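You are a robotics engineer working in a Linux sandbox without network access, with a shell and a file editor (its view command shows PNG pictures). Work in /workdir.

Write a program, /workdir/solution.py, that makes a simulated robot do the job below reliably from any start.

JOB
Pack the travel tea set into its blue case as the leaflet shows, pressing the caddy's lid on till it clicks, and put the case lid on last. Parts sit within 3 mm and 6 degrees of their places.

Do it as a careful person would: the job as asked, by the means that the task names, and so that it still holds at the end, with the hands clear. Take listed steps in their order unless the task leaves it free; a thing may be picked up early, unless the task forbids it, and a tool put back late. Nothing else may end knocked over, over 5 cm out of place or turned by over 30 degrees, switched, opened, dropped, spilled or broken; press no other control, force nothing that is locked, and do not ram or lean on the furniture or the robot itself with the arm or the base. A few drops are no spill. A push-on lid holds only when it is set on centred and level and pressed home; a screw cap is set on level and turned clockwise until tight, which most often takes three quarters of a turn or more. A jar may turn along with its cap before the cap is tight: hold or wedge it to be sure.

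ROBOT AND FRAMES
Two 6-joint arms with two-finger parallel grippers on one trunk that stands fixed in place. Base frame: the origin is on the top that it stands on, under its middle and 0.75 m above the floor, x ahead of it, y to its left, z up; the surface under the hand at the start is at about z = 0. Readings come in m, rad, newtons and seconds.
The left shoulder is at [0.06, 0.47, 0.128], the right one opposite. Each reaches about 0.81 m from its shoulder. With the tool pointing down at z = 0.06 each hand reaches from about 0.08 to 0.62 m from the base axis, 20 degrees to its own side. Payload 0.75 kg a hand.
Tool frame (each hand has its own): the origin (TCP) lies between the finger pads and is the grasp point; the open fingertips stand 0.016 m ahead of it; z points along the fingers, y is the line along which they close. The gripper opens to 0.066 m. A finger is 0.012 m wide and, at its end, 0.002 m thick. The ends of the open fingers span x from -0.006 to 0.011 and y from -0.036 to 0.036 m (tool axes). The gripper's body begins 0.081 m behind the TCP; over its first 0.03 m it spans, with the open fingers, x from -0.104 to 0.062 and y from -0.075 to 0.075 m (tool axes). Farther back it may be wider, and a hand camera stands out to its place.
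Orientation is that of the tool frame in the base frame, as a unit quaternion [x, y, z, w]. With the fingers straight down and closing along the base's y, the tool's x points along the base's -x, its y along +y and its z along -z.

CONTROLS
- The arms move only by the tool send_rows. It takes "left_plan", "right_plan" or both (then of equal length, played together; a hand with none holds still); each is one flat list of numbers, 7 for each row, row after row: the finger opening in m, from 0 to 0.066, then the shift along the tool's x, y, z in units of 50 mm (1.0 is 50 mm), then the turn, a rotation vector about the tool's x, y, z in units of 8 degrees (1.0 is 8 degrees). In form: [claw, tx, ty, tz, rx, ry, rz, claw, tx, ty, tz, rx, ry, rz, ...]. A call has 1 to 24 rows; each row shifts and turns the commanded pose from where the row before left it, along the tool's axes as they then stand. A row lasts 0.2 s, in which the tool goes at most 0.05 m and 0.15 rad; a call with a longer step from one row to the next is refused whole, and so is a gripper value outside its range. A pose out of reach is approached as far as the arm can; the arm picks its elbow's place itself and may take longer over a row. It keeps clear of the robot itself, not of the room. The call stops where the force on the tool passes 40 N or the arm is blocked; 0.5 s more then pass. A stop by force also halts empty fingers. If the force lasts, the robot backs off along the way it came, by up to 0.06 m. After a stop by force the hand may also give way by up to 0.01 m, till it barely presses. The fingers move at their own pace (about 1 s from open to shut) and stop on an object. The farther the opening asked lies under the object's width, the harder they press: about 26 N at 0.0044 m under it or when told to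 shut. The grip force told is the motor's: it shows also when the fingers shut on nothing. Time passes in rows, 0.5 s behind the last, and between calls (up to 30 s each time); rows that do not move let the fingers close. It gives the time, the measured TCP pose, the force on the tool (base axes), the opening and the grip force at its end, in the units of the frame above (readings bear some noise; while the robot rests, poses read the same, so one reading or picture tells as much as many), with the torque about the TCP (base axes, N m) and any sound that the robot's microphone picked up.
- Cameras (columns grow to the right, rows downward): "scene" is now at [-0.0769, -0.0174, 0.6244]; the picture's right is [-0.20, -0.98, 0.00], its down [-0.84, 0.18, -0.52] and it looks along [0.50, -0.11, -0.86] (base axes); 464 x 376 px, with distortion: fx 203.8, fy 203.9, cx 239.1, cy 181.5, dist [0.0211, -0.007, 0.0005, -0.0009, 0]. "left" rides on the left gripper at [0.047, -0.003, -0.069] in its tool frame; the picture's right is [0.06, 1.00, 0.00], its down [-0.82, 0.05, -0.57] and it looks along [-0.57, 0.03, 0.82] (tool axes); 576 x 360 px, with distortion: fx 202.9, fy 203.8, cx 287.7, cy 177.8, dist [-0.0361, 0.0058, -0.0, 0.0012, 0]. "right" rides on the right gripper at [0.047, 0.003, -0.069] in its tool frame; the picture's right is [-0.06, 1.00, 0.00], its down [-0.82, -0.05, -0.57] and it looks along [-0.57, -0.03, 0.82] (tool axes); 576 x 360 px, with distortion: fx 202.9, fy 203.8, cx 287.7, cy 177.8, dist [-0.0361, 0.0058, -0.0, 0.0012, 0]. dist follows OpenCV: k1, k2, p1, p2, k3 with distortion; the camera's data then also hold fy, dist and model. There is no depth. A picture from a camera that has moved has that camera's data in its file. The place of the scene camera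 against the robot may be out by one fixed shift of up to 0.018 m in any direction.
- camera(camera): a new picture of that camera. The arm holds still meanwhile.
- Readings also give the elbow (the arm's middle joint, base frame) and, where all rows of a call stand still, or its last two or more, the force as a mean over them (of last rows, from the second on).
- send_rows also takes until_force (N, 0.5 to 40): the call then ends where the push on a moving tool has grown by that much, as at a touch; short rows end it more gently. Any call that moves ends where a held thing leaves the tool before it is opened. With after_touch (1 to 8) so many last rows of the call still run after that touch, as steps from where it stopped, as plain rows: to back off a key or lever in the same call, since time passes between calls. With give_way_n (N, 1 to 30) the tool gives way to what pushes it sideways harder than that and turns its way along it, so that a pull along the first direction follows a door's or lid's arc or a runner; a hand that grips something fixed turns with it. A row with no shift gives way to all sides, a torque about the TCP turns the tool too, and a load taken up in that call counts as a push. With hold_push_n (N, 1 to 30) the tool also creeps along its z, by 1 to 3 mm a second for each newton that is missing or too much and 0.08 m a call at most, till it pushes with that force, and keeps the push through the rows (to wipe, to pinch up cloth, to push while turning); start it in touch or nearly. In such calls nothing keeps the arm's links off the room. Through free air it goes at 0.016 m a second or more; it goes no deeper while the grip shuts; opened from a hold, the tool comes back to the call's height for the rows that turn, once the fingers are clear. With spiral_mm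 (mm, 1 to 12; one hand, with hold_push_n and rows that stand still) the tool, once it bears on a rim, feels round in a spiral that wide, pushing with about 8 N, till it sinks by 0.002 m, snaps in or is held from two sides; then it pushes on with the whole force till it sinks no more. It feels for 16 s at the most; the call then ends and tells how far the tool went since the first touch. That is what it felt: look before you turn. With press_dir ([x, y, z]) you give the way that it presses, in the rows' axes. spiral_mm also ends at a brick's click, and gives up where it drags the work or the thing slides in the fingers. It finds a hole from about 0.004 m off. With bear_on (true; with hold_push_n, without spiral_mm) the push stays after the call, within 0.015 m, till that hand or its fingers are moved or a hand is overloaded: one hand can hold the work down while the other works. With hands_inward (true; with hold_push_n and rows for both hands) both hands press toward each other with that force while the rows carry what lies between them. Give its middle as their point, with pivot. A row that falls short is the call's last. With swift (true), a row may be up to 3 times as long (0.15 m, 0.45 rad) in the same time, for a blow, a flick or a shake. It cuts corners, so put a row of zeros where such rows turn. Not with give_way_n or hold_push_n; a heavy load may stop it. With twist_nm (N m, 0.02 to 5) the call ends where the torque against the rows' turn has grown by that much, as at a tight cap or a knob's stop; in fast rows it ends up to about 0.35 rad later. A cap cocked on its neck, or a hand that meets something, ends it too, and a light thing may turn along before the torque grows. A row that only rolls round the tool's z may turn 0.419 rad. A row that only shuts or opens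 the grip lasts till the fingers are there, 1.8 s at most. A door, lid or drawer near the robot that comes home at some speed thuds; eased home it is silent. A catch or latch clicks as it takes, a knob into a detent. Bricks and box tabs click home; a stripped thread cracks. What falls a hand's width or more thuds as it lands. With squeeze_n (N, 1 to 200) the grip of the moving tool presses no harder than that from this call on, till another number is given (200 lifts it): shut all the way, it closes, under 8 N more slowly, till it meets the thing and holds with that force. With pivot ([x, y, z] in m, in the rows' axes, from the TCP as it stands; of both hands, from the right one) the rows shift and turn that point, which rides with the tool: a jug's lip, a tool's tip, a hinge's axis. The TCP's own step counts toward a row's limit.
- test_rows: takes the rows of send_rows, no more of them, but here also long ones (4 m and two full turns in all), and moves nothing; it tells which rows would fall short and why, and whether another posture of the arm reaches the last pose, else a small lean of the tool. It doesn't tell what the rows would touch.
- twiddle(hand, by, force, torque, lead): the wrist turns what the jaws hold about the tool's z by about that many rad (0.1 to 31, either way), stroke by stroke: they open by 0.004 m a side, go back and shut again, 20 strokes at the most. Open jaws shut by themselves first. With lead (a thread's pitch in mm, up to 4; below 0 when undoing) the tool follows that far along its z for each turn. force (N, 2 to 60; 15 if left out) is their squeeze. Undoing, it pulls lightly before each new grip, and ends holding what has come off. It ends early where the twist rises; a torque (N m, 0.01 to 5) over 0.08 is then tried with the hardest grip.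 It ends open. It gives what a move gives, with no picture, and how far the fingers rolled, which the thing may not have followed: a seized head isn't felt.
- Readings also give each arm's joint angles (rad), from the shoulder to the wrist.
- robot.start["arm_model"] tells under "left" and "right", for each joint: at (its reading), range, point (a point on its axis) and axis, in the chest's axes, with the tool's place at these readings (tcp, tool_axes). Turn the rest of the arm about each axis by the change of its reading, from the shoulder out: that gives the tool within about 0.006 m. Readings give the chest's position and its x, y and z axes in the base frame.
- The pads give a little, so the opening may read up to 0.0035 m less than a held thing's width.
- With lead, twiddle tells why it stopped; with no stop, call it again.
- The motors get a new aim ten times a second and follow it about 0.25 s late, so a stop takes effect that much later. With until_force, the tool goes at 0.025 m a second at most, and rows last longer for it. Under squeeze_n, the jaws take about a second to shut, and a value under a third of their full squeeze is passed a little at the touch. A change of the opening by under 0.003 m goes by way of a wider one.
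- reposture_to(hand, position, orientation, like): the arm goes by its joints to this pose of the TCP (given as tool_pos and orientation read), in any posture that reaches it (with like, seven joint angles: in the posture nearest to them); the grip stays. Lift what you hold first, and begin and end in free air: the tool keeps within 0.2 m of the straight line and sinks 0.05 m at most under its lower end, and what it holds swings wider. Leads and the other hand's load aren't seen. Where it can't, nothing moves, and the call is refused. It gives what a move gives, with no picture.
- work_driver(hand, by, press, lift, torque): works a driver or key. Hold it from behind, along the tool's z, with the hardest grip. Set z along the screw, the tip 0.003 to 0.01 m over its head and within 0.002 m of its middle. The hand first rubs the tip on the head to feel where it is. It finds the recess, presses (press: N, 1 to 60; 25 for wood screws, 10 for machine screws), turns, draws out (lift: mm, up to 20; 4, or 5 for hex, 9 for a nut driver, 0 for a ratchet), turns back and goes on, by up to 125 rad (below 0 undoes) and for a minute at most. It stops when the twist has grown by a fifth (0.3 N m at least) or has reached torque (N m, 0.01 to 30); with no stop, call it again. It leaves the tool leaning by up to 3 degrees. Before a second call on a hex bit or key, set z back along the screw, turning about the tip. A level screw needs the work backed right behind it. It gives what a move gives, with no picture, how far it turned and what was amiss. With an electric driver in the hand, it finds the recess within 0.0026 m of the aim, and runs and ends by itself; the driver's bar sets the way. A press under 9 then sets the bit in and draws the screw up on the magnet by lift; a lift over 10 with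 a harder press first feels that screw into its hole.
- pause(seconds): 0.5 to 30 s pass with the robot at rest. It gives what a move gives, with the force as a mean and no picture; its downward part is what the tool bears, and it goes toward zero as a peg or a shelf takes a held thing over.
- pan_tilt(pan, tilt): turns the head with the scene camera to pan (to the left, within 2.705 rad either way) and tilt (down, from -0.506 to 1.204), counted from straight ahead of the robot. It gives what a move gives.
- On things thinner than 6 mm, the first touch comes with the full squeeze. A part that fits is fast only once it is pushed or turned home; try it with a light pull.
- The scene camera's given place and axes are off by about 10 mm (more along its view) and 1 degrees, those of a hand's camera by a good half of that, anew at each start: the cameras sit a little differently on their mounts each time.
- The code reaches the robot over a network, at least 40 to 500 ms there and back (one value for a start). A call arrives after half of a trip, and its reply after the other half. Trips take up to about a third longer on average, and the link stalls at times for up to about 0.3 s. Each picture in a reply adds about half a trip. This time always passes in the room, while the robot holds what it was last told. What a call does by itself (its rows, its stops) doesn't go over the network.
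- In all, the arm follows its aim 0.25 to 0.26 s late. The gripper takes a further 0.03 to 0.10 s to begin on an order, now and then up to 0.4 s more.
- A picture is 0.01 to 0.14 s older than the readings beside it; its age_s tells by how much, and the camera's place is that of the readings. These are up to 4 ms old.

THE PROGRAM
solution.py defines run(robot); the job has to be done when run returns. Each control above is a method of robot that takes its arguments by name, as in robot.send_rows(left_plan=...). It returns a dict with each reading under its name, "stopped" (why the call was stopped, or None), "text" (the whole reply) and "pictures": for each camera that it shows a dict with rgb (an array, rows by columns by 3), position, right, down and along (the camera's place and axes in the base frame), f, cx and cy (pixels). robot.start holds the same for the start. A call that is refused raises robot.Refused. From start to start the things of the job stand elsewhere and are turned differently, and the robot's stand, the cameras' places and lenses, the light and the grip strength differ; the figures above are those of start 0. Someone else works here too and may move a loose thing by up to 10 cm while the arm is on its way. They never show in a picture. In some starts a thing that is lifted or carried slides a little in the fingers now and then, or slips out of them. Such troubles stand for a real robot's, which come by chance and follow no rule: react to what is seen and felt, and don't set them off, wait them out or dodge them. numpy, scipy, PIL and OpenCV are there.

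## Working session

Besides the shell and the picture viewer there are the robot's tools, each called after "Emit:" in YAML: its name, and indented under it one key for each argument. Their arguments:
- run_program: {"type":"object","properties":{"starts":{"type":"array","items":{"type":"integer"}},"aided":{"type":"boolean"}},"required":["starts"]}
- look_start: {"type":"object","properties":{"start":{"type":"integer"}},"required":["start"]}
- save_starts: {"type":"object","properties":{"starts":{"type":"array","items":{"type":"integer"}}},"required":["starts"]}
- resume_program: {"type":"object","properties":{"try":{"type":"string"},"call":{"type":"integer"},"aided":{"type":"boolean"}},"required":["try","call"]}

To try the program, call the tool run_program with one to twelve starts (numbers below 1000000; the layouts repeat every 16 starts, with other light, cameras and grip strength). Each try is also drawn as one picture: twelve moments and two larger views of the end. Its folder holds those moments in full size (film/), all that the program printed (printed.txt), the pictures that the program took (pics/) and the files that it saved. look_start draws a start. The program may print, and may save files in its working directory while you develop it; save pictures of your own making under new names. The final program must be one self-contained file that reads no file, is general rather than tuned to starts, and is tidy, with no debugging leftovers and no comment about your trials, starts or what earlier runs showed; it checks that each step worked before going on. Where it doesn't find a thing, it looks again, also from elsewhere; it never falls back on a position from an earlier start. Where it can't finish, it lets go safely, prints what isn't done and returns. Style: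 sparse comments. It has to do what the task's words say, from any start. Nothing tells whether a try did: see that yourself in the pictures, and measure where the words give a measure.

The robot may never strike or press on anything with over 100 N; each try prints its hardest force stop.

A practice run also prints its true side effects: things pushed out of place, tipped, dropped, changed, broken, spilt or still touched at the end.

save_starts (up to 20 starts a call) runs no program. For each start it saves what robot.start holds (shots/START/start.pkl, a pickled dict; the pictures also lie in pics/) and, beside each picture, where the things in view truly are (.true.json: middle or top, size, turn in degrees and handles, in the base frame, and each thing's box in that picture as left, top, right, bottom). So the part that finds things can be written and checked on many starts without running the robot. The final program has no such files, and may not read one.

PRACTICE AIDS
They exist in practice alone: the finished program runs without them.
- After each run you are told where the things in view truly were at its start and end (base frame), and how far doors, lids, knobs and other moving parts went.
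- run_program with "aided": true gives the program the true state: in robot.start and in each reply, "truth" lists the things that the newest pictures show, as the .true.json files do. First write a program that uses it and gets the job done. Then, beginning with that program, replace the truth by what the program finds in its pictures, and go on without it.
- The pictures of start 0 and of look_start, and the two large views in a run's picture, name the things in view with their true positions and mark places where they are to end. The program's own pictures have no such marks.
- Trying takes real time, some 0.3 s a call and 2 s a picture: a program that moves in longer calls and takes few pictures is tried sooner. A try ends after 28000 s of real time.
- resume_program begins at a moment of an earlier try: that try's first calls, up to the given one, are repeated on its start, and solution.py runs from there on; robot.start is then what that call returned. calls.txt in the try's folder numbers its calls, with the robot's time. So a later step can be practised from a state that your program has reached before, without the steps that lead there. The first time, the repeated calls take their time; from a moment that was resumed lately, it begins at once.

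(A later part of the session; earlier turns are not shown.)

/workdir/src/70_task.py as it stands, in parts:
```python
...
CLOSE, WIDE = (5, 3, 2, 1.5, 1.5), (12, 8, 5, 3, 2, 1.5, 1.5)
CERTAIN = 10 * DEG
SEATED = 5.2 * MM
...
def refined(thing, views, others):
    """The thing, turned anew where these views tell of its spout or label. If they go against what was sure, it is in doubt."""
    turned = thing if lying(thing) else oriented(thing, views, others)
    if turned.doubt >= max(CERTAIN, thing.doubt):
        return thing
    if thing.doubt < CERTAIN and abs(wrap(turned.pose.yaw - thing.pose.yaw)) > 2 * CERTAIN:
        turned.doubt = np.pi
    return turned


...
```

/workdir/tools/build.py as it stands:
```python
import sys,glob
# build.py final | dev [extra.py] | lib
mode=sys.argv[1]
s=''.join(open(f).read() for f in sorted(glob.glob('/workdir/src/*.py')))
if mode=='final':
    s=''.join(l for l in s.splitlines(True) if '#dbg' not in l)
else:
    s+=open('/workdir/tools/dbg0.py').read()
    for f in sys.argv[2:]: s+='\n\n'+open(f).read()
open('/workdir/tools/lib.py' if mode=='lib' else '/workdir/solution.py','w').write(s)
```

```bash
cd /workdir && cat src/45_search.py
```

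```text
TURNS = np.arange(0, 360, 2) * DEG


def grid(radius, step):
    g = np.arange(-int(radius / step), int(radius / step) + 1) * step
    offsets = np.stack(np.meshgrid(g, g, [0.0]), -1).reshape(-1, 3)
    return offsets[norm(offsets, axis=1) <= radius + 1e-9]


def colour_match(thing, views, others, offsets=np.zeros((1, 3))):
    total, count = np.zeros(len(offsets)), 0.0
    for view in views:
        for colour, spots in thing.shape.paint:
            points = thing.pose(spots)
            points = points[in_sight(points, view, [thing, *others])]
            if len(points):
                total += view.colour_at(points + offsets[:, None], colour).sum(1) / len(spots)
                count += len(points) / len(spots)
    return total / (count + 0.05)


def edge_match(thing, views, others, offsets=np.zeros((1, 3)), lines=None):
    total, count = np.zeros(len(offsets)), 10
    for view in views:
        points, _, n = outline(thing, view, others, lines)
        if len(points):
            total += (sample(view.edge_map, view.project(points + offsets[:, None])) * doubled(n)).sum((1, 2))
            count += len(points)
    return total / count


def best_views(thing, views, others, count=4):
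    """The views that show most of the thing from nearest."""
    points = thing.hull[::7]
    shares = [in_sight(points, view, others).mean() for view in views]
    ranked = sorted(zip(shares, views), key=lambda sv: -sv[0] ** 2 / norm(sv[1].pose.p - thing.middle))
    return [view for share, view in ranked[:count] if share > 0.25]


def resting(shape, spot, R, level=0.0, over=1):
    """The pose with this turn that has the part's middle (or, with over=2, its top) over the spot, and its lowest point that high."""
    pose = Pose(-over * R @ shape.middle, R)
    return pose.shifted(spot + (level - pose(shape.hull)[:, 2].min()) * UP)


def standing_poses(shape, spot):
    """Upright on the table or the board, or leaning on the board's edge."""
    if shape is CASE_LID:
        return [resting(shape, spot, rot_z(a), 6 * MM) for a in np.arange(0, 180, 6) * DEG]
    return ([resting(shape, spot, np.eye(3), level) for level in (0, BOARD_TOP)]
            + [resting(shape, spot, rot(19 * DEG * way), over=2) for way in RING[::5]])


def fallen_poses(shape, middle):
    tilts = ((40, 4), (65, 4)) if shape in (TEAPOT_LID, CADDY_LID) else ((40, 4), (65, 4), (87, 1), (125, 4), (180, 40))
    turns = [rot(tilt * DEG * way) for tilt, every in tilts for way in RING[::every]]
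    return [Pose(middle - R @ shape.middle, R) for R in turns]


def peaks(places, merit, apart, count):
    merit, spots = merit.copy(), []
    while len(spots) < count and merit.any():
        spots.append(places[merit.argmax()])
        merit[(norm(places - spots[-1], axis=1) < apart) & (places[:, 2] == spots[-1][2])] = 0
    return spots


def standing_spots(shape, views, others, places, count):
    """The places where the shape's colours, and for round parts their rims, gather in the views."""
    for other in pieces(others):
        if isinstance(other.shape, Round):
            places = places[norm(places + shape.middle + 5 * MM * UP - other.middle, axis=1) > 0.024]
    colour, weight, weights = np.zeros(len(places)), np.full(len(places), 0.5), []
    for view in views:
        seen = in_sight(places + shape.height * UP, view, others) / (0.1 + norm(places - view.pose.p, axis=1)) ** 2 / 6
        paint = shape.paint if shape is CADDY else shape.paint[:1]
        values = [view.colour_at(places[:, None] + spots[::2] + 5 * MM * UP, name).mean(1) for name, spots in paint]
        colour, weight = colour + seen * np.max(values, 0), weight + seen
        weights.append(seen)
    merit = colour / weight
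    keep = np.flatnonzero(merit > 0.2)
    places, merit = places[keep], merit[keep]
    if shape is not CASE_LID and len(keep):
        rim, rims = shape.top[::2] + 5 * MM * UP, np.zeros(len(keep))
        for view, seen in zip(views, weights):
            uv = view.project(places[:, None] + rim)
            along = unit(np.roll(uv, 1, 1) - np.roll(uv, -1, 1))
            rims -= seen[keep] * (sample(cv2.GaussianBlur(view.edge_map, (0, 0), 1.2), uv) * doubled(along)).sum(2).mean(1)
        merit *= 0.03 + np.maximum(rims / weight[keep], 0)
    return peaks(places, merit, 0.85 * shape.bound, count)


def fallen_spots(shape, views, others, places, count):
    """The points about which the views show a patch of the shape's colour that no known part accounts for."""
    size = min(shape.radius, shape.height / 2)
    middles, disc = places + (size + 6 * MM) * UP, np.vstack([0.5 * RING[::10], RING[::4]]) * size
    colour, weight = np.zeros(len(places)), np.full(len(places), 0.5)
    for view in views:
        seen = np.flatnonzero(in_sight(middles + size * UP / 2, view, others))
        if len(seen):
            points = middles[seen, None] + disc @ view.pose.R.T
            known = silhouettes(view, [thing.hull for thing in pieces(others) if isinstance(thing.shape, Round)])
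            free = (1 - sample(known, view.project(points))) / (0.1 + norm(points - view.pose.p, axis=-1)) ** 2 / 6
            colour[seen] += (free * view.colour_at(points, shape.paint[0][0])).mean(1)
            weight[seen] += free.mean(1)
    merit = colour / weight
    return peaks(middles, merit * (merit > 0.25), 1.2 * size, count)


def judge(thing, views, others):
    """Sets the thing's score from its edges, its colours and how it rests."""
    low = thing.hull[:, 2].min()
    afloat = max(min([low - BOARD_TOP] + [o.distance(thing.hull).min() for o in others if o.shape is not LEAFLET]), -low, 0)
    thing.score *= np.sqrt(ramp(colour_match(thing, views, others)[0], 0.1, 0.75)) * ramp(afloat, 9 * MM, 3 * MM)
    return thing


def promising(shape, poses, views, others, offsets):
    """For each pose its merit, and the shape shifted to where it matches best."""
    ranked = []
    for pose in poses:
        thing = Thing(shape, pose)
        merit = edge_match(thing, views, others, offsets) + (3 if shape is CASE_LID else 0.4) * colour_match(thing, views, others, offsets)
        ranked.append((merit.max(), thing.at(pose.shifted(offsets[merit.argmax()]))))
    return ranked


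def leaders(ranked, count):
    return [thing for _, thing in sorted(ranked, key=lambda entry: -entry[0])[:count]]


def best_fit(guesses, views, others, reaches):
    return max((judge(fit(guess, views, others, RESTING, reaches), views, others) for guess in guesses), key=lambda thing: thing.score)


def identify(shape, spot, views, others):
    """The best fit of the shape standing about this spot."""
    poses = standing_poses(shape, spot)
    views = best_views(Thing(shape, poses[0]), views, others)
    ranked = promising(shape, poses, views, others, grid(0.05, 6 * MM) if shape is CASE_LID else grid(0.016, 2.5 * MM))
    reaches = (12, 9, 6, 4, 3, 2, 1.5) if shape is CASE_LID else (4, 3, 2, 2, 1.5, 1.5)
    return best_fit({*leaders(ranked[:2], 1), *leaders(ranked, 2)}, views, others, reaches)


def identify_fallen(shape, middle, views, others):
    """Parts mostly stand, so a fallen one has to fit better to be believed."""
    poses = fallen_poses(shape, middle)
    views = best_views(Thing(shape, poses[0]), views, others)
    offsets = np.vstack([grid(0.016, 2.5 * MM) + dz * UP for dz in (-6 * MM, 0, 6 * MM)])
    guesses = [fit(guess, views, others, reaches=(5, 4, 3)) for guess in leaders(promising(shape, poses, views, others, offsets), 8)]
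    thing = best_fit(guesses, views, others, (3, 2, 1.5, 1.5))
    thing.score *= 0.85
    return thing


def identify_leaning(lid, views, others):
    """A dropped case lid may lean on something; an upright fit still gets its handle right."""
    views, handle = best_views(lid, views, others), CASE_LID.BAR_HEIGHT * UP
    poses = [Pose(lid.pose(handle), rot(tilt) @ rot_z(lid.pose.yaw)) @ Pose(-handle) for tilt in grid(45 * DEG, 6 * DEG)]
    guesses = [fit(guess, views, others, reaches=(16, 12, 9)) for guess in leaders(promising(CASE_LID, poses, views, others, grid(0.02, 0.01)), 8)]
    return best_fit(guesses, views, others, (6, 4, 3, 2, 1.5))


def lying(thing):
    return thing.pose.tilt > 40 * DEG


def stood_up(thing):
    """The upright pose with the same top, which is the best seen part."""
    top = thing.shape.height * UP
    return upright(*(thing.pose(top) - top), thing.pose.yaw)


def spun(thing, angle):
    return thing.at(thing.pose @ upright(0, 0, 0, angle))


def silhouettes(view, clouds):
    mask = np.zeros(view.rgb.shape[:2], np.uint8)
    for points in clouds:
        if view.pose.inv()(points)[:, 2].min() > 0.01:
            cv2.fillConvexPoly(mask, cv2.convexHull(np.clip(view.project(points), -3000, 3000).round().astype(np.int32)), 1)
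    return cv2.dilate(mask, np.ones((3, 3), np.uint8))


def spout_merit(pot, views, others):
    """For each turn, how well the spout's edges and its colour beside the body show."""
    root, tip, radius = Teapot.SPOUT
    probes = np.vstack([tip + t * (root - tip) + 0.7 * radius * RING[::10] for t in (0, 0.15, 0.3)])
    points = np.array([spun(pot, a).pose(probes) for a in TURNS])
    mint = [pot.pose(TEAPOT.body)] + [o.hull for o in pieces(others) if o.shape in (CUP, TEAPOT_LID)]
    total, weight = np.zeros(len(TURNS)), np.full(len(TURNS), 4.0)
    for view in views:
        uv = view.project(points)
        w = in_sight(points.reshape(-1, 3), view, others).reshape(uv.shape[:2]) * (1 - sample(silhouettes(view, mint), uv))
        w = w * 0.2 / norm(view.pose.p - pot.middle)
        total, weight = total + (w * view.colour_at(points, "mint")).sum(1), weight + w.sum(1)
    return total / weight + [edge_match(spun(pot, a), views, others, lines=TEAPOT.spout_edges)[0] for a in TURNS]


def label_merit(caddy, views, others):
    """For each turn, how well a pale label on that side of the red caddy fits."""
    ways = np.stack([np.cos(TURNS), np.sin(TURNS), 0 * TURNS], -1)
    evidence, weight = np.zeros(len(TURNS)), np.full(len(TURNS), 0.3)
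    for view, height in product(views, (30 * MM, 35 * MM, 40 * MM)):
        points = caddy.pose(ways * CADDY.radius + height * UP)
        rays = (view.pose.p - points) @ caddy.pose.R
        facing, frontal = ((unit(r) * ways).sum(1) for r in (rays, rays * [1, 1, 0]))
        w = in_sight(points, view, others) * ramp(facing, 0.08, 0.4) * ramp(frontal, 0.45, 0.6) * 0.2 / norm(rays, axis=1)
        evidence, weight = evidence + w * (1 - 2 * view.colour_at(points, "red")), weight + w
    return np.where(np.abs(wrap(TURNS[:, None] - TURNS)) < 63 * DEG, 1, -1) @ (evidence / weight) / 25


def oriented(thing, views, others):
    """Turns the teapot's x axis to its spout and the caddy's to its label."""
    if thing.shape not in (TEAPOT, CADDY):
        return thing
    views = best_views(thing, views, others, 6)
    merit = (spout_merit if thing.shape is TEAPOT else label_merit)(thing, views, others)
    DBG.merit = merit #dbg
    good = TURNS[merit > merit.max() - 0.15]
    best = TURNS[merit.argmax()] if thing.shape is TEAPOT else np.angle(np.exp(1j * good).sum())
    thing = spun(thing, best)
    thing.doubt = np.abs(wrap(good - best)).max()
    return fit(thing, views, others, RESTING, (2, 1.5, 1.5)) if thing.shape is TEAPOT and views else thing


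def winners(candidates, wanted, others):
    """The best fit wins each place."""
    wanted, found = list(wanted), []
    for thing in sorted(candidates, key=lambda t: -t.score):
        free = all(other.distance(thing.hull).min() > -7 * MM and (other.shape is CASE or norm(other.middle - thing.middle) > 0.024)
                   for other in pieces([*found, *others]))
        if thing.shape in wanted and thing.score > SURE and free:
            wanted.remove(thing.shape)
            found.append(thing)
    return found


def without(shapes, things):
    shapes = list(shapes)
    for thing in things:
        shapes.remove(thing.shape)
    return shapes


def search(wanted, views, others, places):
    """Finds as many of the wanted shapes as it can. What isn't plainly seen standing may have fallen over."""
    candidates = []
    for shape in dict.fromkeys(wanted):
        rivals = sum(other.paint[0][0] == shape.paint[0][0] for other in wanted)
        spots = standing_spots(shape, views, others, places, 2 * rivals + 3)
        candidates += [identify(shape, spot, views, others) for spot in spots]
    plain = [thing for thing in winners(candidates, wanted, others) if thing.score > PLAIN]
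    for shape in dict.fromkeys(without(wanted, plain)):
        known = others + plain
        if shape is CASE_LID:
            candidates += [identify_leaning(lid, views, known) for lid in leaders([(t.support, t) for t in candidates if t.shape is shape], 2)]
        else:
            candidates += [identify_fallen(shape, spot, views, known) for spot in fallen_spots(shape, views, known, places, 4)]
    DBG.cands = candidates #dbg
    return winners(candidates, wanted, others)


def find_flat(guess, views, others, turn=12):
    """Slides and turns the board, the leaflet or the case over the table till it matches."""
    views, offsets, ranked = best_views(guess, views, others, 8), grid(0.13, 6 * MM), []
    for yaw in np.arange(-turn, turn + 1, 4) * DEG:
        thing = guess.at(Pose(guess.pose.p, rot_z(yaw) @ guess.pose.R))
        merit = colour_match(thing, views, others, offsets)
        ranked.append((merit.max(), thing.at(thing.pose.shifted(offsets[merit.argmax()]))))
    return fit(leaders(ranked, 1)[0], views, others, (0.01, 0.01, 1e-4, 1e-4, 1e-4, 0.05), (7, 5, 4, 3, 2, 1.5))
```

```bash
cd /workdir && ls runs | tail -30 && cat tools/hook_study.py && for d in runs/026*; do echo $d; cat $d/printed.txt | head -20; done
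```

```text
023_start1016
023_start1017
023_start1018
023_start1019
023_start1020
023_start1021
023_start1022
023_start1023
024_start1018
024_start1025
024_start1027
024_start1029
024_start1030
024_start1032
024_start1034
024_start1035
025_start1027
025_start1030
025_start1040
025_start1044
025_start1047
025_start1048
025_start1052
025_start1054
026_start1054
026_start1056
026_start1058
026_start1059
026_start1062
026_start1063

def _run(robot):
    pk = Packer(robot); pk.explore(); T = pk.table; rng = np.random.default_rng(int(pk.arms[0].q[0] * 1e4) % 1000); out = []
    for shape in (CADDY, CADDY, CADDY, CADDY, TEAPOT, TEAPOT):
        part = next((t for t in T.loose if t.shape is shape and not lying(t)), None)
        if not part: continue
        part.pose = spun(part, rng.uniform(0, 7)).pose; part.doubt = np.pi; n = len(DBG.log); k = ''
        for _ in range(3):
            try: part = pk.study(next(t for t in T.loose if t.shape is shape)); break
            except Trouble as e: k += '!' if 'plain' in str(e) else '?'
        tr = [t for t in DBG.truth if t['name'] == {CADDY: 'red tea caddy', TEAPOT: 'green travel teapot'}[shape]]
        out.append('%s %s~%.0f v%d%s' % (shape.name[:3], '%.0f' % (wrap(part.pose.yaw - (tr[0]['yaw'] - 90 * (shape is CADDY)) * DEG) / DEG) if tr else '-', part.doubt / DEG, len(DBG.log) - n, k))
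    print(' | '.join(out))
runs/026_start1054
cad -0~4 v2 | cad -0~3 v2 | cad 3~5 v1 | cad -1~4 v1 | tea 2~4 v1 | tea -1~4 v1
real 265 s, cpu 49 s, 22 pictures, 38 calls, t=150
runs/026_start1056
cad 1~4 v1 | cad -0~4 v1 | cad 1~5 v1 | cad -1~4 v1 | tea 0~6 v1 | tea 2~4 v2
real 284 s, cpu 50 s, 21 pictures, 36 calls, t=150
runs/026_start1058
cad 1~4 v1 | cad -9~10 v2 | cad -0~4 v1 | cad -1~4 v1 | tea 1~2 v1 | tea 3~4 v1
real 269 s, cpu 54 s, 21 pictures, 30 calls, t=137
runs/026_start1059
cad 0~4 v1 | cad 1~4 v2 | cad -3~4 v2 | cad 1~5 v2 | tea 0~2 v1 | tea 1~6 v1
real 285 s, cpu 52 s, 23 pictures, 38 calls, t=165
runs/026_start1062
cad 4~9 v3 | cad -0~5 v4! | cad -1~4 v1 | cad -1~3 v3 | tea -2~4 v1 | tea 0~6 v1
real 331 s, cpu 52 s, 27 pictures, 48 calls, t=193
runs/026_start1063
cad 1~4 v2 | cad 1~4 v1 | cad 1~4 v2 | cad 2~4 v2 | tea 0~2 v1? | tea 3~4 v1
real 315 s, cpu 53 s, 23 pictures, 41 calls, t=176
```

```bash
cd /workdir && cat tools/dbg0.py | head -120; cat tools/tyaw.py
```

```text
import pickle, time, traceback
np.set_printoptions(suppress=True, linewidth=200, precision=1, floatmode='fixed')
class _Dbg:
    def __init__(s): s.log = []; s.tag = ''; s.truth = None; s.calls = []; s.on = True; s.fits = []; s.lines = []; s.t = 0; s.worlds = []; s.states = {}; s.offset = 0; s.start = None
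    def view(s, v, pic):
        if not s.on: return
        v.n = len(s.log)
        s.log.append(dict(h=v.arm.name, tag=s.tag, pic={**pic, 'rgb': None, 'png': cv2.imencode('.png', np.asarray(pic['rgb']))[1]}, cal=v.arm.calibration.copy(), beige=v.arm.beige, width=v.arm.width, truth=s.truth, t=v.arm.reply['t']))
    def sent(s, arm, rows, opt):
        s.t = arm.reply['t']
        s.calls.append(dict(h=arm.name, n=len(rows), opt=opt, q=arm.q, p=arm.pose.p, F=arm.force, w=arm.width, t=arm.reply['t'], tag=s.tag, stopped=arm.reply['stopped'], text=arm.reply['text']))
        extra = arm.reply['text'].split('head pan')[-1].split('\n')[1:]
        extra = [e for e in extra if 'force on the tool changed' not in e and not e.startswith('stops so far')]
        if extra: s.say('   TEXT', ' | '.join(extra)[:330])
        if arm.reply.get('truth'): s.truth = arm.reply['truth']
    def reply(s, r):
        if 'heard' in r.get('text', ''): s.say('   CAMTEXT', r['text'][-200:])
        if r.get('truth'): s.truth = r['truth']
    def say(s, *a):
        if s.on: s.lines.append('%4.0f ' % s.t + ' '.join('%.2f' % x if isinstance(x, float) else str(x) for x in a))
    def pk(s, t): return [(o.shape.name, o.pose.p, o.pose.R) for o in pieces(t)]
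    def seen(s, arm, what, before, after, view, others):
        if not s.on: return
        s.fits.append(dict(n=view.n, what=what, before=s.pk([before]), after=s.pk([after]), others=s.pk([o for o in others if o not in ROBOT]), score=after.score))
        d = after.pose.minus(before.pose); d[:3] = after.middle - before.middle
        x = view.tool.inv() @ after.pose
        s.say(f'  #{view.n} {what} {after.shape.name} s={after.score:.2f} n={after.support:.0f}', d[:3] * 1000, d[3:] / DEG, *([x(HANDLING[after.shape].contact * UP) * 1000] if what == 'hand' else []))
    def plan(s, pk, part, plan):
        t = part.pose @ plan.grip; g = (pk.case.pose if plan.direct else Pose()) @ plan.goal @ plan.grip
        yaw = lambda T: round(np.degrees(np.arctan2(-T.R[1, 0], -T.R[0, 0])))
        s.say(f'PLAN {part.shape.name} at', part.pose.p * 1000, f'tilt {part.pose.tilt / DEG:.0f} {plan.arm.name} cost {plan.cost:.1f} pitch {np.degrees(np.arcsin(plan.grip.R[2, 0])):.0f} yaw {yaw(t)}->{yaw(g)}', 'direct' if plan.direct else 'RELAY')
    def world(s, pk): s.worlds.append(s.pk([o for o in pk.table.obstacles() if o not in ROBOT]))
    def spoil(s, target, shape, attempt): return target
    def checkpoint(s, pk):
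        T = pk.table; f = lambda L: [(o.shape.name, o.pose.p, o.pose.R, o.doubt) for o in L]
        n = s.offset + len(s.calls) + len(s.log); s.say('checkpoint', n, T.to_do()[0].name)
        s.states[n] = dict(arms=[dict(calibration=a.calibration, beige=a.beige, slack=a.slack, mount=(a.mount.p, a.mount.R), q=a.q) for a in pk.arms], active=pk.arms.index(pk.active),
                           case=(T.case.pose.p, T.case.pose.R), board=f([T.board]), fixed=f(T.fixed[len(ROBOT):]), loose=f(T.loose), packed=f(T.packed))
    def restore(s, pk, st):
        SH = {x.name: x for x in ORDER + [BOARD, LEAFLET]}; T = pk.table; g = lambda L: [Thing(SH[n], Pose(p, R), 0.5, d) for n, p, R, d in L]
        for a, e in zip(pk.arms, st['arms']): a.calibration, a.beige, a.slack, a.q = e['calibration'], e['beige'], e['slack'], e['q']; a.opening = a.width = FULL_OPEN
        T.board = g(st['board'])[0]; T.fixed += g(st['fixed']); T.loose = g(st['loose']); T.packed = g(st['packed']); T.set_case(Pose(*st['case'])); pk.active = pk.arms[st['active']]
    def save(s, robot):
        open('debug.txt', 'w').write('\n'.join(s.lines) + '\n')
        pickle.dump(dict(log=s.log, start=s.start or dict(robot.start), states=s.states, calls=s.calls, fits=s.fits, worlds=s.worlds), open('log.pkl', 'wb'))
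DBG = _Dbg()
_print = print
def print(*a):
    DBG.say('PRINT', *a); _print(*a)
_run = run
def run(robot):
    t0 = time.time()
    try: _run(robot)
    except Exception: print(traceback.format_exc()[-700:])
    print('real %.0f s, cpu %.0f s, %d pictures, %d calls, t=%.0f' % (time.time() - t0, time.process_time(), len(DBG.log), len(DBG.calls), DBG.t))
    DBG.save(robot)
# tyaw.py run name: believed and true yaw at each fit
import sys;sys.path.insert(0,'/workdir/tools')
from off import *
r=glob.glob('/workdir/runs/*'+sys.argv[1])[-1];d=pickle.load(open(r+'/log.pkl','rb'));S={s.name:s for s in ORDER}[sys.argv[2]]
for f in d['fits']:
    if f['after'][0][0]!=S.name: continue
    T=[t for t in d['log'][f['n']]['truth'] or [] if NAMES.get(t['name']) is S]
    b,a=Pose(*f['before'][0][1:]),Pose(*f['after'][0][1:])
    print(f['n'],f['what'],'s %.2f'%f['score'],'before %.1f after %.1f'%(b.yaw/DEG,a.yaw/DEG),'true',[(t['yaw'],t['tilt']) for t in T])
```

```bash
cd /workdir && sed -i 's/^CERTAIN = 10 \* DEG/CERTAIN = 7 * DEG/; s/> 2 \* CERTAIN:/> 3 * CERTAIN:/' src/70_task.py && grep -n CERTAIN src/*.py && python3 tools/build.py final && python3 tools/undef.py && cp -r src src_027 && python3 tools/build.py dev
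```

```text
src/70_task.py:13:CERTAIN = 7 * DEG
src/70_task.py:25:    if turned.doubt >= max(CERTAIN, thing.doubt):
src/70_task.py:27:    if thing.doubt < CERTAIN and abs(wrap(turned.pose.yaw - thing.pose.yaw)) > 3 * CERTAIN:
src/70_task.py:187:            if lying(part) or part.doubt < CERTAIN and (views or part.shape is not CADDY):
src/70_task.py:194:        if part.doubt >= CERTAIN and not lying(part) and self.attempts[len(table.packed)] < ATTEMPTS / 2:
src/70_task.py:255:        seen = turned if turned.doubt < CERTAIN else seen
unused globals ['Post', 'run', '_', 'Handling']
unused methods []
unknown attrs set()
```

Emit:
run_program:
  starts: [1048,1064,1058,1062,1027,1049]
  aided: true

```text
start 1048: the program ran to its end; ended at 645 s after 475 calls; force stops 0; side effects: none; picture: runs/027_start1048/film.png
truly, at the start (base frame, m): green tea cup middle [0.346, 0.329, 0.02], turned -34.0 degrees; green tea cup middle [0.144, 0.055, 0.026], turned -12.0 degrees; green tea cup middle [0.215, 0.095, 0.029], turned -90.0 degrees; green tea cup middle [0.14, -0.045, 0.025], turned -117.0 degrees; green travel teapot middle [0.385, 0.248, 0.037], turned -90.0 degrees; steel tea strainer middle [0.385, 0.175, 0.033], turned -90.0 degrees; green teapot lid middle [0.281, 0.184, 0.023], turned -154.0 degrees; red tea caddy middle [0.103, 0.197, 0.022], turned -98.0 degrees; blue case lid middle [0.298, -0.269, 0.069], turned 112.0 degrees; gold caddy lid middle [0.223, 0.013, 0.017], turned 115.0 degrees; tea set case middle [0.35, 0.01, 0.023], turned -90.0 degrees; tea set work board middle [0.3, -0.02, 0.005], turned -90.0 degrees; tea set leaflet middle [0.552, -0.01, 0.133], turned -90.0 degrees; wooden bead middle [0.243, 0.33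, 0.021], turned 10.0 degrees; wooden bead middle [0.251, 0.343, 0.021], turned 135.0 degrees; wooden bead middle [0.257, 0.357, 0.021], turned -100.0 degrees
truly, at the end (base frame, m): blue case lid middle [0.35, 0.009, 0.087], turned -90.0 degrees; case lid middle [0.234, 0.381, 0.029], turned to -0.0 degrees (shut 0.0, open 170.0); bead case middle [0.234, 0.381, 0.021], turned -117.0 degrees; upper notebook cover middle [0.287, 0.413, 0.014], turned to -0.0 degrees (shut 0.0, open 178.0); notebook middle [0.287, 0.413, 0.01], turned -72.0 degrees; lower notebook cover middle [0.286, 0.411, 0.007], turned to -0.0 degrees (shut 0.0, open 178.0); notebook middle [0.286, 0.411, 0.003], turned -73.0 degrees; scribble pad middle [0.245, -0.45, 0.004], turned -98.0 degrees; tissue roll middle [0.409, 0.532, 0.05], turned -82.0 degrees; marker cap middle [0.484, 0.464, 0.06], turned -168.0 degrees; plastic spatula middle [0.479, 0.407, 0.033], turned -149.0 degrees; blue jumbo whiteboard marker middle [0.489, 0.416, 0.043], turned -168.0 degrees; marker cap middle [0.479, 0.401, 0.017], turned -87.0 degrees; marker cap middle [0.5, 0.47, 0.05], turned -160.0 degrees; blue pocket whiteboard marker middle [0.505, 0.428, 0.039], turned -160.0 degrees; black pocket whiteboard marker middle [0.511, 0.44, 0.016], turned -89.0 degrees
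truly, parts that move: case lid turns from 0 (shut) to 170 (open) degrees: -0 at the start, -0 to -0 on the way, -0 at the end; upper notebook cover turns from 0 (shut) to 178 (open) degrees: -0 at the start, -0 to -0 on the way, -0 at the end; lower notebook cover turns from 0 (shut) to 178 (open) degrees: -0 at the start, -0 to -0 on the way, -0 at the end
The tea set is packed.
real 1173 s, cpu 102 s, 89 pictures, 386 calls, t=645

start 1064: the program ran to its end; ended at 774 s after 496 calls; force stops 0; side effects: none; picture: runs/027_start1064/film.png
truly, at the start (base frame, m): green tea cup middle [0.346, 0.329, 0.02], turned -34.0 degrees; green tea cup middle [0.144, 0.055, 0.026], turned -12.0 degrees; green tea cup middle [0.215, 0.095, 0.029], turned -90.0 degrees; green tea cup middle [0.14, -0.045, 0.025], turned -117.0 degrees; green travel teapot middle [0.385, 0.248, 0.037], turned -90.0 degrees; steel tea strainer middle [0.385, 0.175, 0.033], turned -90.0 degrees; green teapot lid middle [0.281, 0.184, 0.023], turned -154.0 degrees; red tea caddy middle [0.103, 0.197, 0.022], turned -98.0 degrees; blue case lid middle [0.298, -0.269, 0.069], turned 112.0 degrees; gold caddy lid middle [0.223, 0.013, 0.017], turned 115.0 degrees; tea set case middle [0.35, 0.01, 0.023], turned -90.0 degrees; tea set work board middle [0.3, -0.02, 0.005], turned -90.0 degrees; marker cap middle [0.484, 0.464, 0.06], turned -168.0 degrees; blue jumbo whiteboard marker middle [0.489, 0.416, 0.043], turned -168.0 degrees; plastic spatula middle [0.479, 0.407, 0.033], turned -149.0 degrees; marker cap middle [0.531, 0.378, 0.045], turned -16.0 degrees
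truly, at the end (base frame, m): blue case lid middle [0.35, 0.011, 0.087], turned -90.0 degrees; case lid middle [0.234, 0.381, 0.029], turned to -0.0 degrees (shut 0.0, open 170.0); bead case middle [0.234, 0.381, 0.021], turned -117.0 degrees; upper notebook cover middle [0.287, 0.413, 0.014], turned to -0.0 degrees (shut 0.0, open 178.0); notebook middle [0.287, 0.413, 0.01], turned -72.0 degrees; scribble pad middle [0.245, -0.45, 0.004], turned -98.0 degrees; lower notebook cover middle [0.286, 0.412, 0.007], turned to -0.0 degrees (shut 0.0, open 178.0); notebook middle [0.286, 0.412, 0.003], turned -73.0 degrees; tissue roll middle [0.409, 0.532, 0.05], turned -82.0 degrees; marker cap middle [0.484, 0.464, 0.06], turned -168.0 degrees; plastic spatula middle [0.479, 0.407, 0.033], turned -149.0 degrees; blue jumbo whiteboard marker middle [0.489, 0.416, 0.043], turned -168.0 degrees; marker cap middle [0.479, 0.401, 0.017], turned -87.0 degrees; blue pocket whiteboard marker middle [0.505, 0.428, 0.039], turned -160.0 degrees; black pocket whiteboard marker middle [0.511, 0.44, 0.016], turned -89.0 degrees; plastic bowl middle [0.517, 0.425, 0.035], turned -90.0 degrees
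truly, parts that move: case lid turns from 0 (shut) to 170 (open) degrees: -0 at the start, -0 to -0 on the way, -0 at the end; upper notebook cover turns from 0 (shut) to 178 (open) degrees: -0 at the start, -0 to -0 on the way, -0 at the end; lower notebook cover turns from 0 (shut) to 178 (open) degrees: -0 at the start, -0 to -0 on the way, -0 at the end
The tea set is packed.
real 1331 s, cpu 101 s, 93 pictures, 403 calls, t=774

start 1058: the program ran to its end; ended at 618 s after 476 calls; force stops 0; side effects: none; picture: runs/027_start1058/film.png
truly, at the start (base frame, m): green tea cup middle [0.164, 0.033, 0.029], turned 93.0 degrees; green tea cup middle [0.145, -0.218, 0.026], turned -97.0 degrees; green tea cup middle [0.165, -0.127, 0.029], turned -168.0 degrees; green tea cup middle [0.3, 0.125, 0.029], turned -90.0 degrees; green travel teapot middle [0.385, 0.216, 0.037], turned -176.0 degrees; steel tea strainer middle [0.385, 0.125, 0.033], turned -90.0 degrees; green teapot lid middle [0.216, 0.175, 0.023], turned 135.0 degrees; red tea caddy middle [0.227, 0.062, 0.04], turned 105.0 degrees; blue case lid middle [0.3, -0.28, 0.069], turned 0.0 degrees; gold caddy lid middle [0.105, 0.153, 0.008], turned 119.0 degrees; tea set case middle [0.35, -0.04, 0.023], turned -90.0 degrees; tea set work board middle [0.3, -0.07, 0.005], turned -90.0 degrees; tea set leaflet middle [0.552, -0.06, 0.133], turned -90.0 degrees; wooden bead middle [0.243, 0.28, 0.021], turned 10.0 degrees; wooden bead middle [0.251, 0.293, 0.021], turned 135.0 degrees; wooden bead middle [0.257, 0.307, 0.021], turned -100.0 degrees
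truly, at the end (base frame, m): blue case lid middle [0.351, -0.04, 0.087], turned 90.0 degrees; case lid middle [0.234, 0.331, 0.029], turned to -0.0 degrees (shut 0.0, open 170.0); bead case middle [0.234, 0.331, 0.021], turned -117.0 degrees; upper notebook cover middle [0.287, 0.363, 0.014], turned to -0.0 degrees (shut 0.0, open 178.0); wooden bead middle [0.238, 0.3, 0.021], turned 109.0 degrees; notebook middle [0.287, 0.363, 0.01], turned -72.0 degrees; lower notebook cover middle [0.286, 0.361, 0.007], turned to -0.0 degrees (shut 0.0, open 178.0); notebook middle [0.286, 0.361, 0.003], turned -73.0 degrees; scribble pad middle [0.245, -0.5, 0.004], turned -98.0 degrees; tissue roll middle [0.409, 0.482, 0.05], turned -82.0 degrees; marker cap middle [0.484, 0.414, 0.06], turned -168.0 degrees; marker cap middle [0.5, 0.42, 0.05], turned -160.0 degrees; blue jumbo whiteboard marker middle [0.489, 0.366, 0.043], turned -168.0 degrees; plastic spatula middle [0.479, 0.357, 0.033], turned -149.0 degrees; marker cap middle [0.479, 0.351, 0.017], turned -87.0 degrees; marker cap middle [0.481, 0.37, 0.013], turned -89.0 degrees
truly, parts that move: case lid turns from 0 (shut) to 170 (open) degrees: -0 at the start, -0 to -0 on the way, -0 at the end; upper notebook cover turns from 0 (shut) to 178 (open) degrees: -0 at the start, -0 to -0 on the way, -0 at the end; lower notebook cover turns from 0 (shut) to 178 (open) degrees: -0 at the start, -0 to -0 on the way, -0 at the end
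the cup does not sit right
The tea set is packed.
real 1122 s, cpu 86 s, 88 pictures, 388 calls, t=618

start 1062: the program ran to its end; ended at 610 s after 459 calls; force stops 0; side effects: none; picture: runs/027_start1062/film.png
truly, at the start (base frame, m): green tea cup middle [0.223, -0.003, 0.029], turned 151.0 degrees; green tea cup middle [0.17, 0.075, 0.029], turned 130.0 degrees; green tea cup middle [0.065, -0.079, 0.02], turned 175.0 degrees; green tea cup middle [0.267, 0.076, 0.029], turned -20.0 degrees; green travel teapot middle [0.385, 0.148, 0.037], turned -90.0 degrees; steel tea strainer middle [0.307, 0.163, 0.033], turned -142.0 degrees; green teapot lid middle [0.056, 0.146, 0.014], turned 70.0 degrees; red tea caddy middle [0.132, -0.053, 0.035], turned -159.0 degrees; blue case lid middle [0.314, -0.414, 0.069], turned 60.0 degrees; gold caddy lid middle [0.235, -0.186, 0.017], turned 2.0 degrees; tea set case middle [0.35, -0.09, 0.023], turned -90.0 degrees; tea set work board middle [0.3, -0.12, 0.005], turned -90.0 degrees; tea set leaflet middle [0.552, -0.11, 0.133], turned -90.0 degrees; wooden bead middle [0.243, 0.23, 0.021], turned 10.0 degrees; wooden bead middle [0.251, 0.243, 0.021], turned 135.0 degrees; wooden bead middle [0.229, 0.237, 0.021], turned -14.0 degrees
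truly, at the end (base frame, m): blue case lid middle [0.35, -0.09, 0.087], turned 90.0 degrees; case lid middle [0.234, 0.281, 0.029], turned to -0.0 degrees (shut 0.0, open 170.0); wooden bead middle [0.2, 0.285, 0.021], turned 160.0 degrees; upper notebook cover middle [0.287, 0.313, 0.014], turned to -0.0 degrees (shut 0.0, open 178.0); wooden bead middle [0.214, 0.278, 0.021], turned -175.0 degrees; bead case middle [0.234, 0.281, 0.021], turned -117.0 degrees; notebook middle [0.287, 0.313, 0.01], turned -72.0 degrees; wooden bead middle [0.195, 0.271, 0.021], turned 35.0 degrees; lower notebook cover middle [0.286, 0.311, 0.007], turned to -0.0 degrees (shut 0.0, open 178.0); wooden bead middle [0.209, 0.264, 0.021], turned 60.0 degrees; wooden bead middle [0.223, 0.257, 0.021], turned 85.0 degrees; notebook middle [0.286, 0.311, 0.003], turned -73.0 degrees; tissue roll middle [0.409, 0.432, 0.05], turned -82.0 degrees; wooden bead middle [0.186, 0.258, 0.021], turned -90.0 degrees; wooden bead middle [0.2, 0.251, 0.021], turned -65.0 degrees; wooden bead middle [0.229, 0.237, 0.021], turned -14.0 degrees
truly, parts that move: case lid turns from 0 (shut) to 170 (open) degrees: -0 at the start, -0 to -0 on the way, -0 at the end; upper notebook cover turns from 0 (shut) to 178 (open) degrees: -0 at the start, -0 to -0 on the way, -0 at the end; lower notebook cover turns from 0 (shut) to 178 (open) degrees: -0 at the start, -0 to -0 on the way, -0 at the end; pen drawer slides from 0 (shut) to 300 (open) mm: 0 at the start, 0 to 0 on the way, 0 at the end
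The tea set is packed.
real 1091 s, cpu 80 s, 83 pictures, 376 calls, t=610

start 1027: the program ran to its end; ended at 593 s after 472 calls; force stops 0; side effects: none; picture: runs/027_start1027/film.png
truly, at the start (base frame, m): green tea cup middle [0.259, 0.193, 0.029], turned 104.0 degrees; green tea cup middle [0.204, 0.101, 0.029], turned -104.0 degrees; green tea cup middle [0.14, -0.031, 0.025], turned -14.0 degrees; green tea cup middle [0.345, 0.335, 0.02], turned -63.0 degrees; green travel teapot middle [0.422, 0.208, 0.037], turned -14.0 degrees; steel tea strainer middle [0.385, 0.125, 0.033], turned -90.0 degrees; green teapot lid middle [0.137, 0.213, 0.018], turned -52.0 degrees; red tea caddy middle [0.312, 0.125, 0.04], turned -2.0 degrees; blue case lid middle [0.212, -0.301, 0.069], turned -16.0 degrees; gold caddy lid middle [0.22, 0.031, 0.017], turned -70.0 degrees; tea set case middle [0.35, -0.04, 0.023], turned -90.0 degrees; tea set work board middle [0.3, -0.07, 0.005], turned -90.0 degrees; tea set leaflet middle [0.552, -0.06, 0.133], turned -90.0 degrees; wooden bead middle [0.238, 0.324, 0.021], turned 16.0 degrees; wooden bead middle [0.245, 0.338, 0.021], turned 141.0 degrees; wooden bead middle [0.223, 0.33, 0.021], turned -7.0 degrees
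truly, at the end (base frame, m): blue case lid middle [0.351, -0.041, 0.087], turned -90.0 degrees; case lid middle [0.224, 0.374, 0.029], turned to -0.0 degrees (shut 0.0, open 170.0); bead case middle [0.224, 0.374, 0.021], turned -111.0 degrees; wooden bead middle [0.223, 0.33, 0.021], turned -7.0 degrees; wooden bead middle [0.238, 0.324, 0.021], turned 16.0 degrees; upper notebook cover middle [0.273, 0.412, 0.014], turned to -0.0 degrees (shut 0.0, open 178.0); notebook middle [0.273, 0.412, 0.01], turned -66.0 degrees; lower notebook cover middle [0.271, 0.41, 0.007], turned to -0.0 degrees (shut 0.0, open 178.0); notebook middle [0.271, 0.41, 0.003], turned -67.0 degrees; scribble pad middle [0.245, -0.5, 0.004], turned -98.0 degrees; tissue roll middle [0.409, 0.482, 0.05], turned -82.0 degrees; marker cap middle [0.484, 0.414, 0.06], turned -168.0 degrees; marker cap middle [0.5, 0.42, 0.05], turned -160.0 degrees; blue jumbo whiteboard marker middle [0.489, 0.366, 0.043], turned -168.0 degrees; plastic spatula middle [0.479, 0.357, 0.033], turned -149.0 degrees; blue pocket whiteboard marker middle [0.505, 0.378, 0.039], turned -160.0 degrees
truly, parts that move: case lid turns from 0 (shut) to 170 (open) degrees: -0 at the start, -0 to -0 on the way, -0 at the end; upper notebook cover turns from 0 (shut) to 178 (open) degrees: -0 at the start, -0 to -0 on the way, -0 at the end; lower notebook cover turns from 0 (shut) to 178 (open) degrees: -0 at the start, -0 to -0 on the way, -0 at the end
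the fingers met something on the way to the cup
The tea set is packed.
real 1095 s, cpu 84 s, 85 pictures, 387 calls, t=593

start 1049: the program ran to its end; ended at 711 s after 478 calls; force stops 0; side effects: none; picture: runs/027_start1049/film.png
truly, at the start (base frame, m): green tea cup middle [0.143, 0.214, 0.026], turned -51.0 degrees; green tea cup middle [0.101, -0.113, 0.02], turned 9.0 degrees; green tea cup middle [0.217, -0.07, 0.029], turned -111.0 degrees; green tea cup middle [0.266, 0.128, 0.029], turned -98.0 degrees; green travel teapot middle [0.385, 0.198, 0.037], turned -90.0 degrees; steel tea strainer middle [0.385, 0.125, 0.033], turned -90.0 degrees; green teapot lid middle [0.3, 0.205, 0.023], turned -90.0 degrees; red tea caddy middle [0.128, 0.1, 0.031], turned -103.0 degrees; blue case lid middle [0.317, -0.302, 0.069], turned -79.0 degrees; gold caddy lid middle [0.141, -0.038, 0.013], turned 29.0 degrees; tea set case middle [0.35, -0.04, 0.023], turned -90.0 degrees; tea set work board middle [0.3, -0.07, 0.005], turned -90.0 degrees; tea set leaflet middle [0.552, -0.06, 0.133], turned -90.0 degrees; wooden bead middle [0.243, 0.28, 0.021], turned 10.0 degrees; wooden bead middle [0.251, 0.293, 0.021], turned 135.0 degrees; wooden bead middle [0.229, 0.287, 0.021], turned -14.0 degrees
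truly, at the end (base frame, m): blue case lid middle [0.351, -0.041, 0.087], turned -91.0 degrees; case lid middle [0.234, 0.331, 0.029], turned to -0.0 degrees (shut 0.0, open 170.0); bead case middle [0.234, 0.331, 0.021], turned -117.0 degrees; upper notebook cover middle [0.287, 0.363, 0.014], turned to -0.0 degrees (shut 0.0, open 178.0); notebook middle [0.287, 0.363, 0.01], turned -72.0 degrees; lower notebook cover middle [0.286, 0.361, 0.007], turned to -0.0 degrees (shut 0.0, open 178.0); notebook middle [0.286, 0.361, 0.003], turned -73.0 degrees; scribble pad middle [0.245, -0.5, 0.004], turned -98.0 degrees; tissue roll middle [0.409, 0.482, 0.05], turned -82.0 degrees; marker cap middle [0.484, 0.414, 0.06], turned -168.0 degrees; marker cap middle [0.5, 0.42, 0.05], turned -160.0 degrees; blue jumbo whiteboard marker middle [0.489, 0.366, 0.043], turned -168.0 degrees; plastic spatula middle [0.479, 0.357, 0.033], turned -149.0 degrees; marker cap middle [0.479, 0.351, 0.017], turned -87.0 degrees; marker cap middle [0.481, 0.37, 0.013], turned -89.0 degrees; blue pocket whiteboard marker middle [0.505, 0.378, 0.039], turned -160.0 degrees
truly, parts that move: case lid turns from 0 (shut) to 170 (open) degrees: -0 at the start, -0 to -0 on the way, -0 at the end; upper notebook cover turns from 0 (shut) to 178 (open) degrees: -0 at the start, -0 to -0 on the way, -0 at the end; lower notebook cover turns from 0 (shut) to 178 (open) degrees: -0 at the start, -0 to -0 on the way, -0 at the end
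The tea set is packed.
real 1250 s, cpu 87 s, 87 pictures, 391 calls, t=711
```

```bash
cd /workdir && python3 tools/build.py final && python3 tools/verify.py 027 2>&1 | cut -c1-260; cat tools/verify.py
```

```text
27_start1027 case -90.0 lid(1,0,0) cup(-0,-0,0) cup(1,-0,0) cup(1,-1,0) cup(0,0,0) lid(1,-0,0) teap(-0,-1,0 y-89) cadd(1,0,0 y-91) stra(1,-1,0)
27_start1048 case -90.0 lid(1,1,0) cup(-0,-1,0) cup(1,-0,0) cup(0,-0,0) cup(0,-1,0) lid(-0,1,0) teap(-0,0,0 y-90) cadd(1,1,0 y-91) stra(-1,1,0)
27_start1049 case -91.0 lid(-1,-1,0) cup(-0,1,0) cup(0,1,0) cup(0,1,0) cup(1,1,0) lid(-0,-0,0) teap(-0,-1,0 y-90) cadd(-1,-1,0 y-90) stra(1,-0,0)
27_start1058 case -90.0 lid(-0,2,0) cup(-0,-0,0) cup(1,-0,0) cup(1,1,0) cup(-1,1,0) lid(-0,-0,0) teap(-0,0,0 y-89) cadd(-0,2,0 y-92) stra(-1,-0,0)
27_start1062 case -90.0 lid(1,0,0) cup(-1,-0,0) cup(0,-1,0) cup(0,-1,0) cup(-1,0,0) lid(1,-2,0) teap(-0,-2,0 y-89) cadd(1,0,0 y-90) stra(1,-2,0)
27_start1064 case -90.0 lid(1,1,0) cup(-1,-0,0) cup(0,1,0) cup(-1,-1,0) cup(1,-1,0) lid(-0,2,0) teap(-0,-1,0 y-90) cadd(1,1,0 y-89) stra(-0,1,0)
# verify.py prefix: true places of the packed parts before the case lid is fetched (aided runs)
import sys,glob,pickle,numpy as np
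SL={'green travel teapot':[(31.2,66.3-6.5,45)],'steel tea strainer':[(31.2,66.3,61)],'green teapot lid':[(31.2,66.3,91)],'red tea caddy':[(35.1,-70.1,48)],'gold caddy lid':[(35.1,-70.1,77)],'green tea cup':[(36.1,-4.9,37),(-37.1,66.3,37),(-37.1,-2.9,37),(-37.1,-70.1,37)]}
for r in sorted(glob.glob('/workdir/runs/'+sys.argv[1]+'*')):
    d=pickle.load(open(r+'/log.pkl','rb'));ns=[f['n'] for f in d['fits'] if f['what']=='look' and f['after'][0][0]=='case lid']
    if not ns: continue
    last={};case=None
    for e in d['log'][:ns[0]][-8:]:
        for t in e['truth'] or []:
            if t['name']=='tea set case': case=t
    for e in d['log'][:ns[0]][-4:]:
        for t in e['truth'] or []:
            if t['name'] in SL:
                p=(np.array(t['centre'])-[*case['centre'][:2],0])*1000
                k=min(range(len(SL[t['name']])),key=lambda k:np.linalg.norm(p-SL[t['name']][k]))
                last[t['name'],k]=(p-SL[t['name']][k],t['tilt'],t['yaw'])
    print(r[-12:],'case',case['yaw'],' '.join('%s(%.0f,%.0f,%.0f%s%s)'%(n.split()[-1][:4],*v[0],' t%d'%v[1] if v[1] else '',' y%d'%v[2] if n[-3:] in('pot','ddy') else '') for (n,k),v in sorted(last.items())))
```

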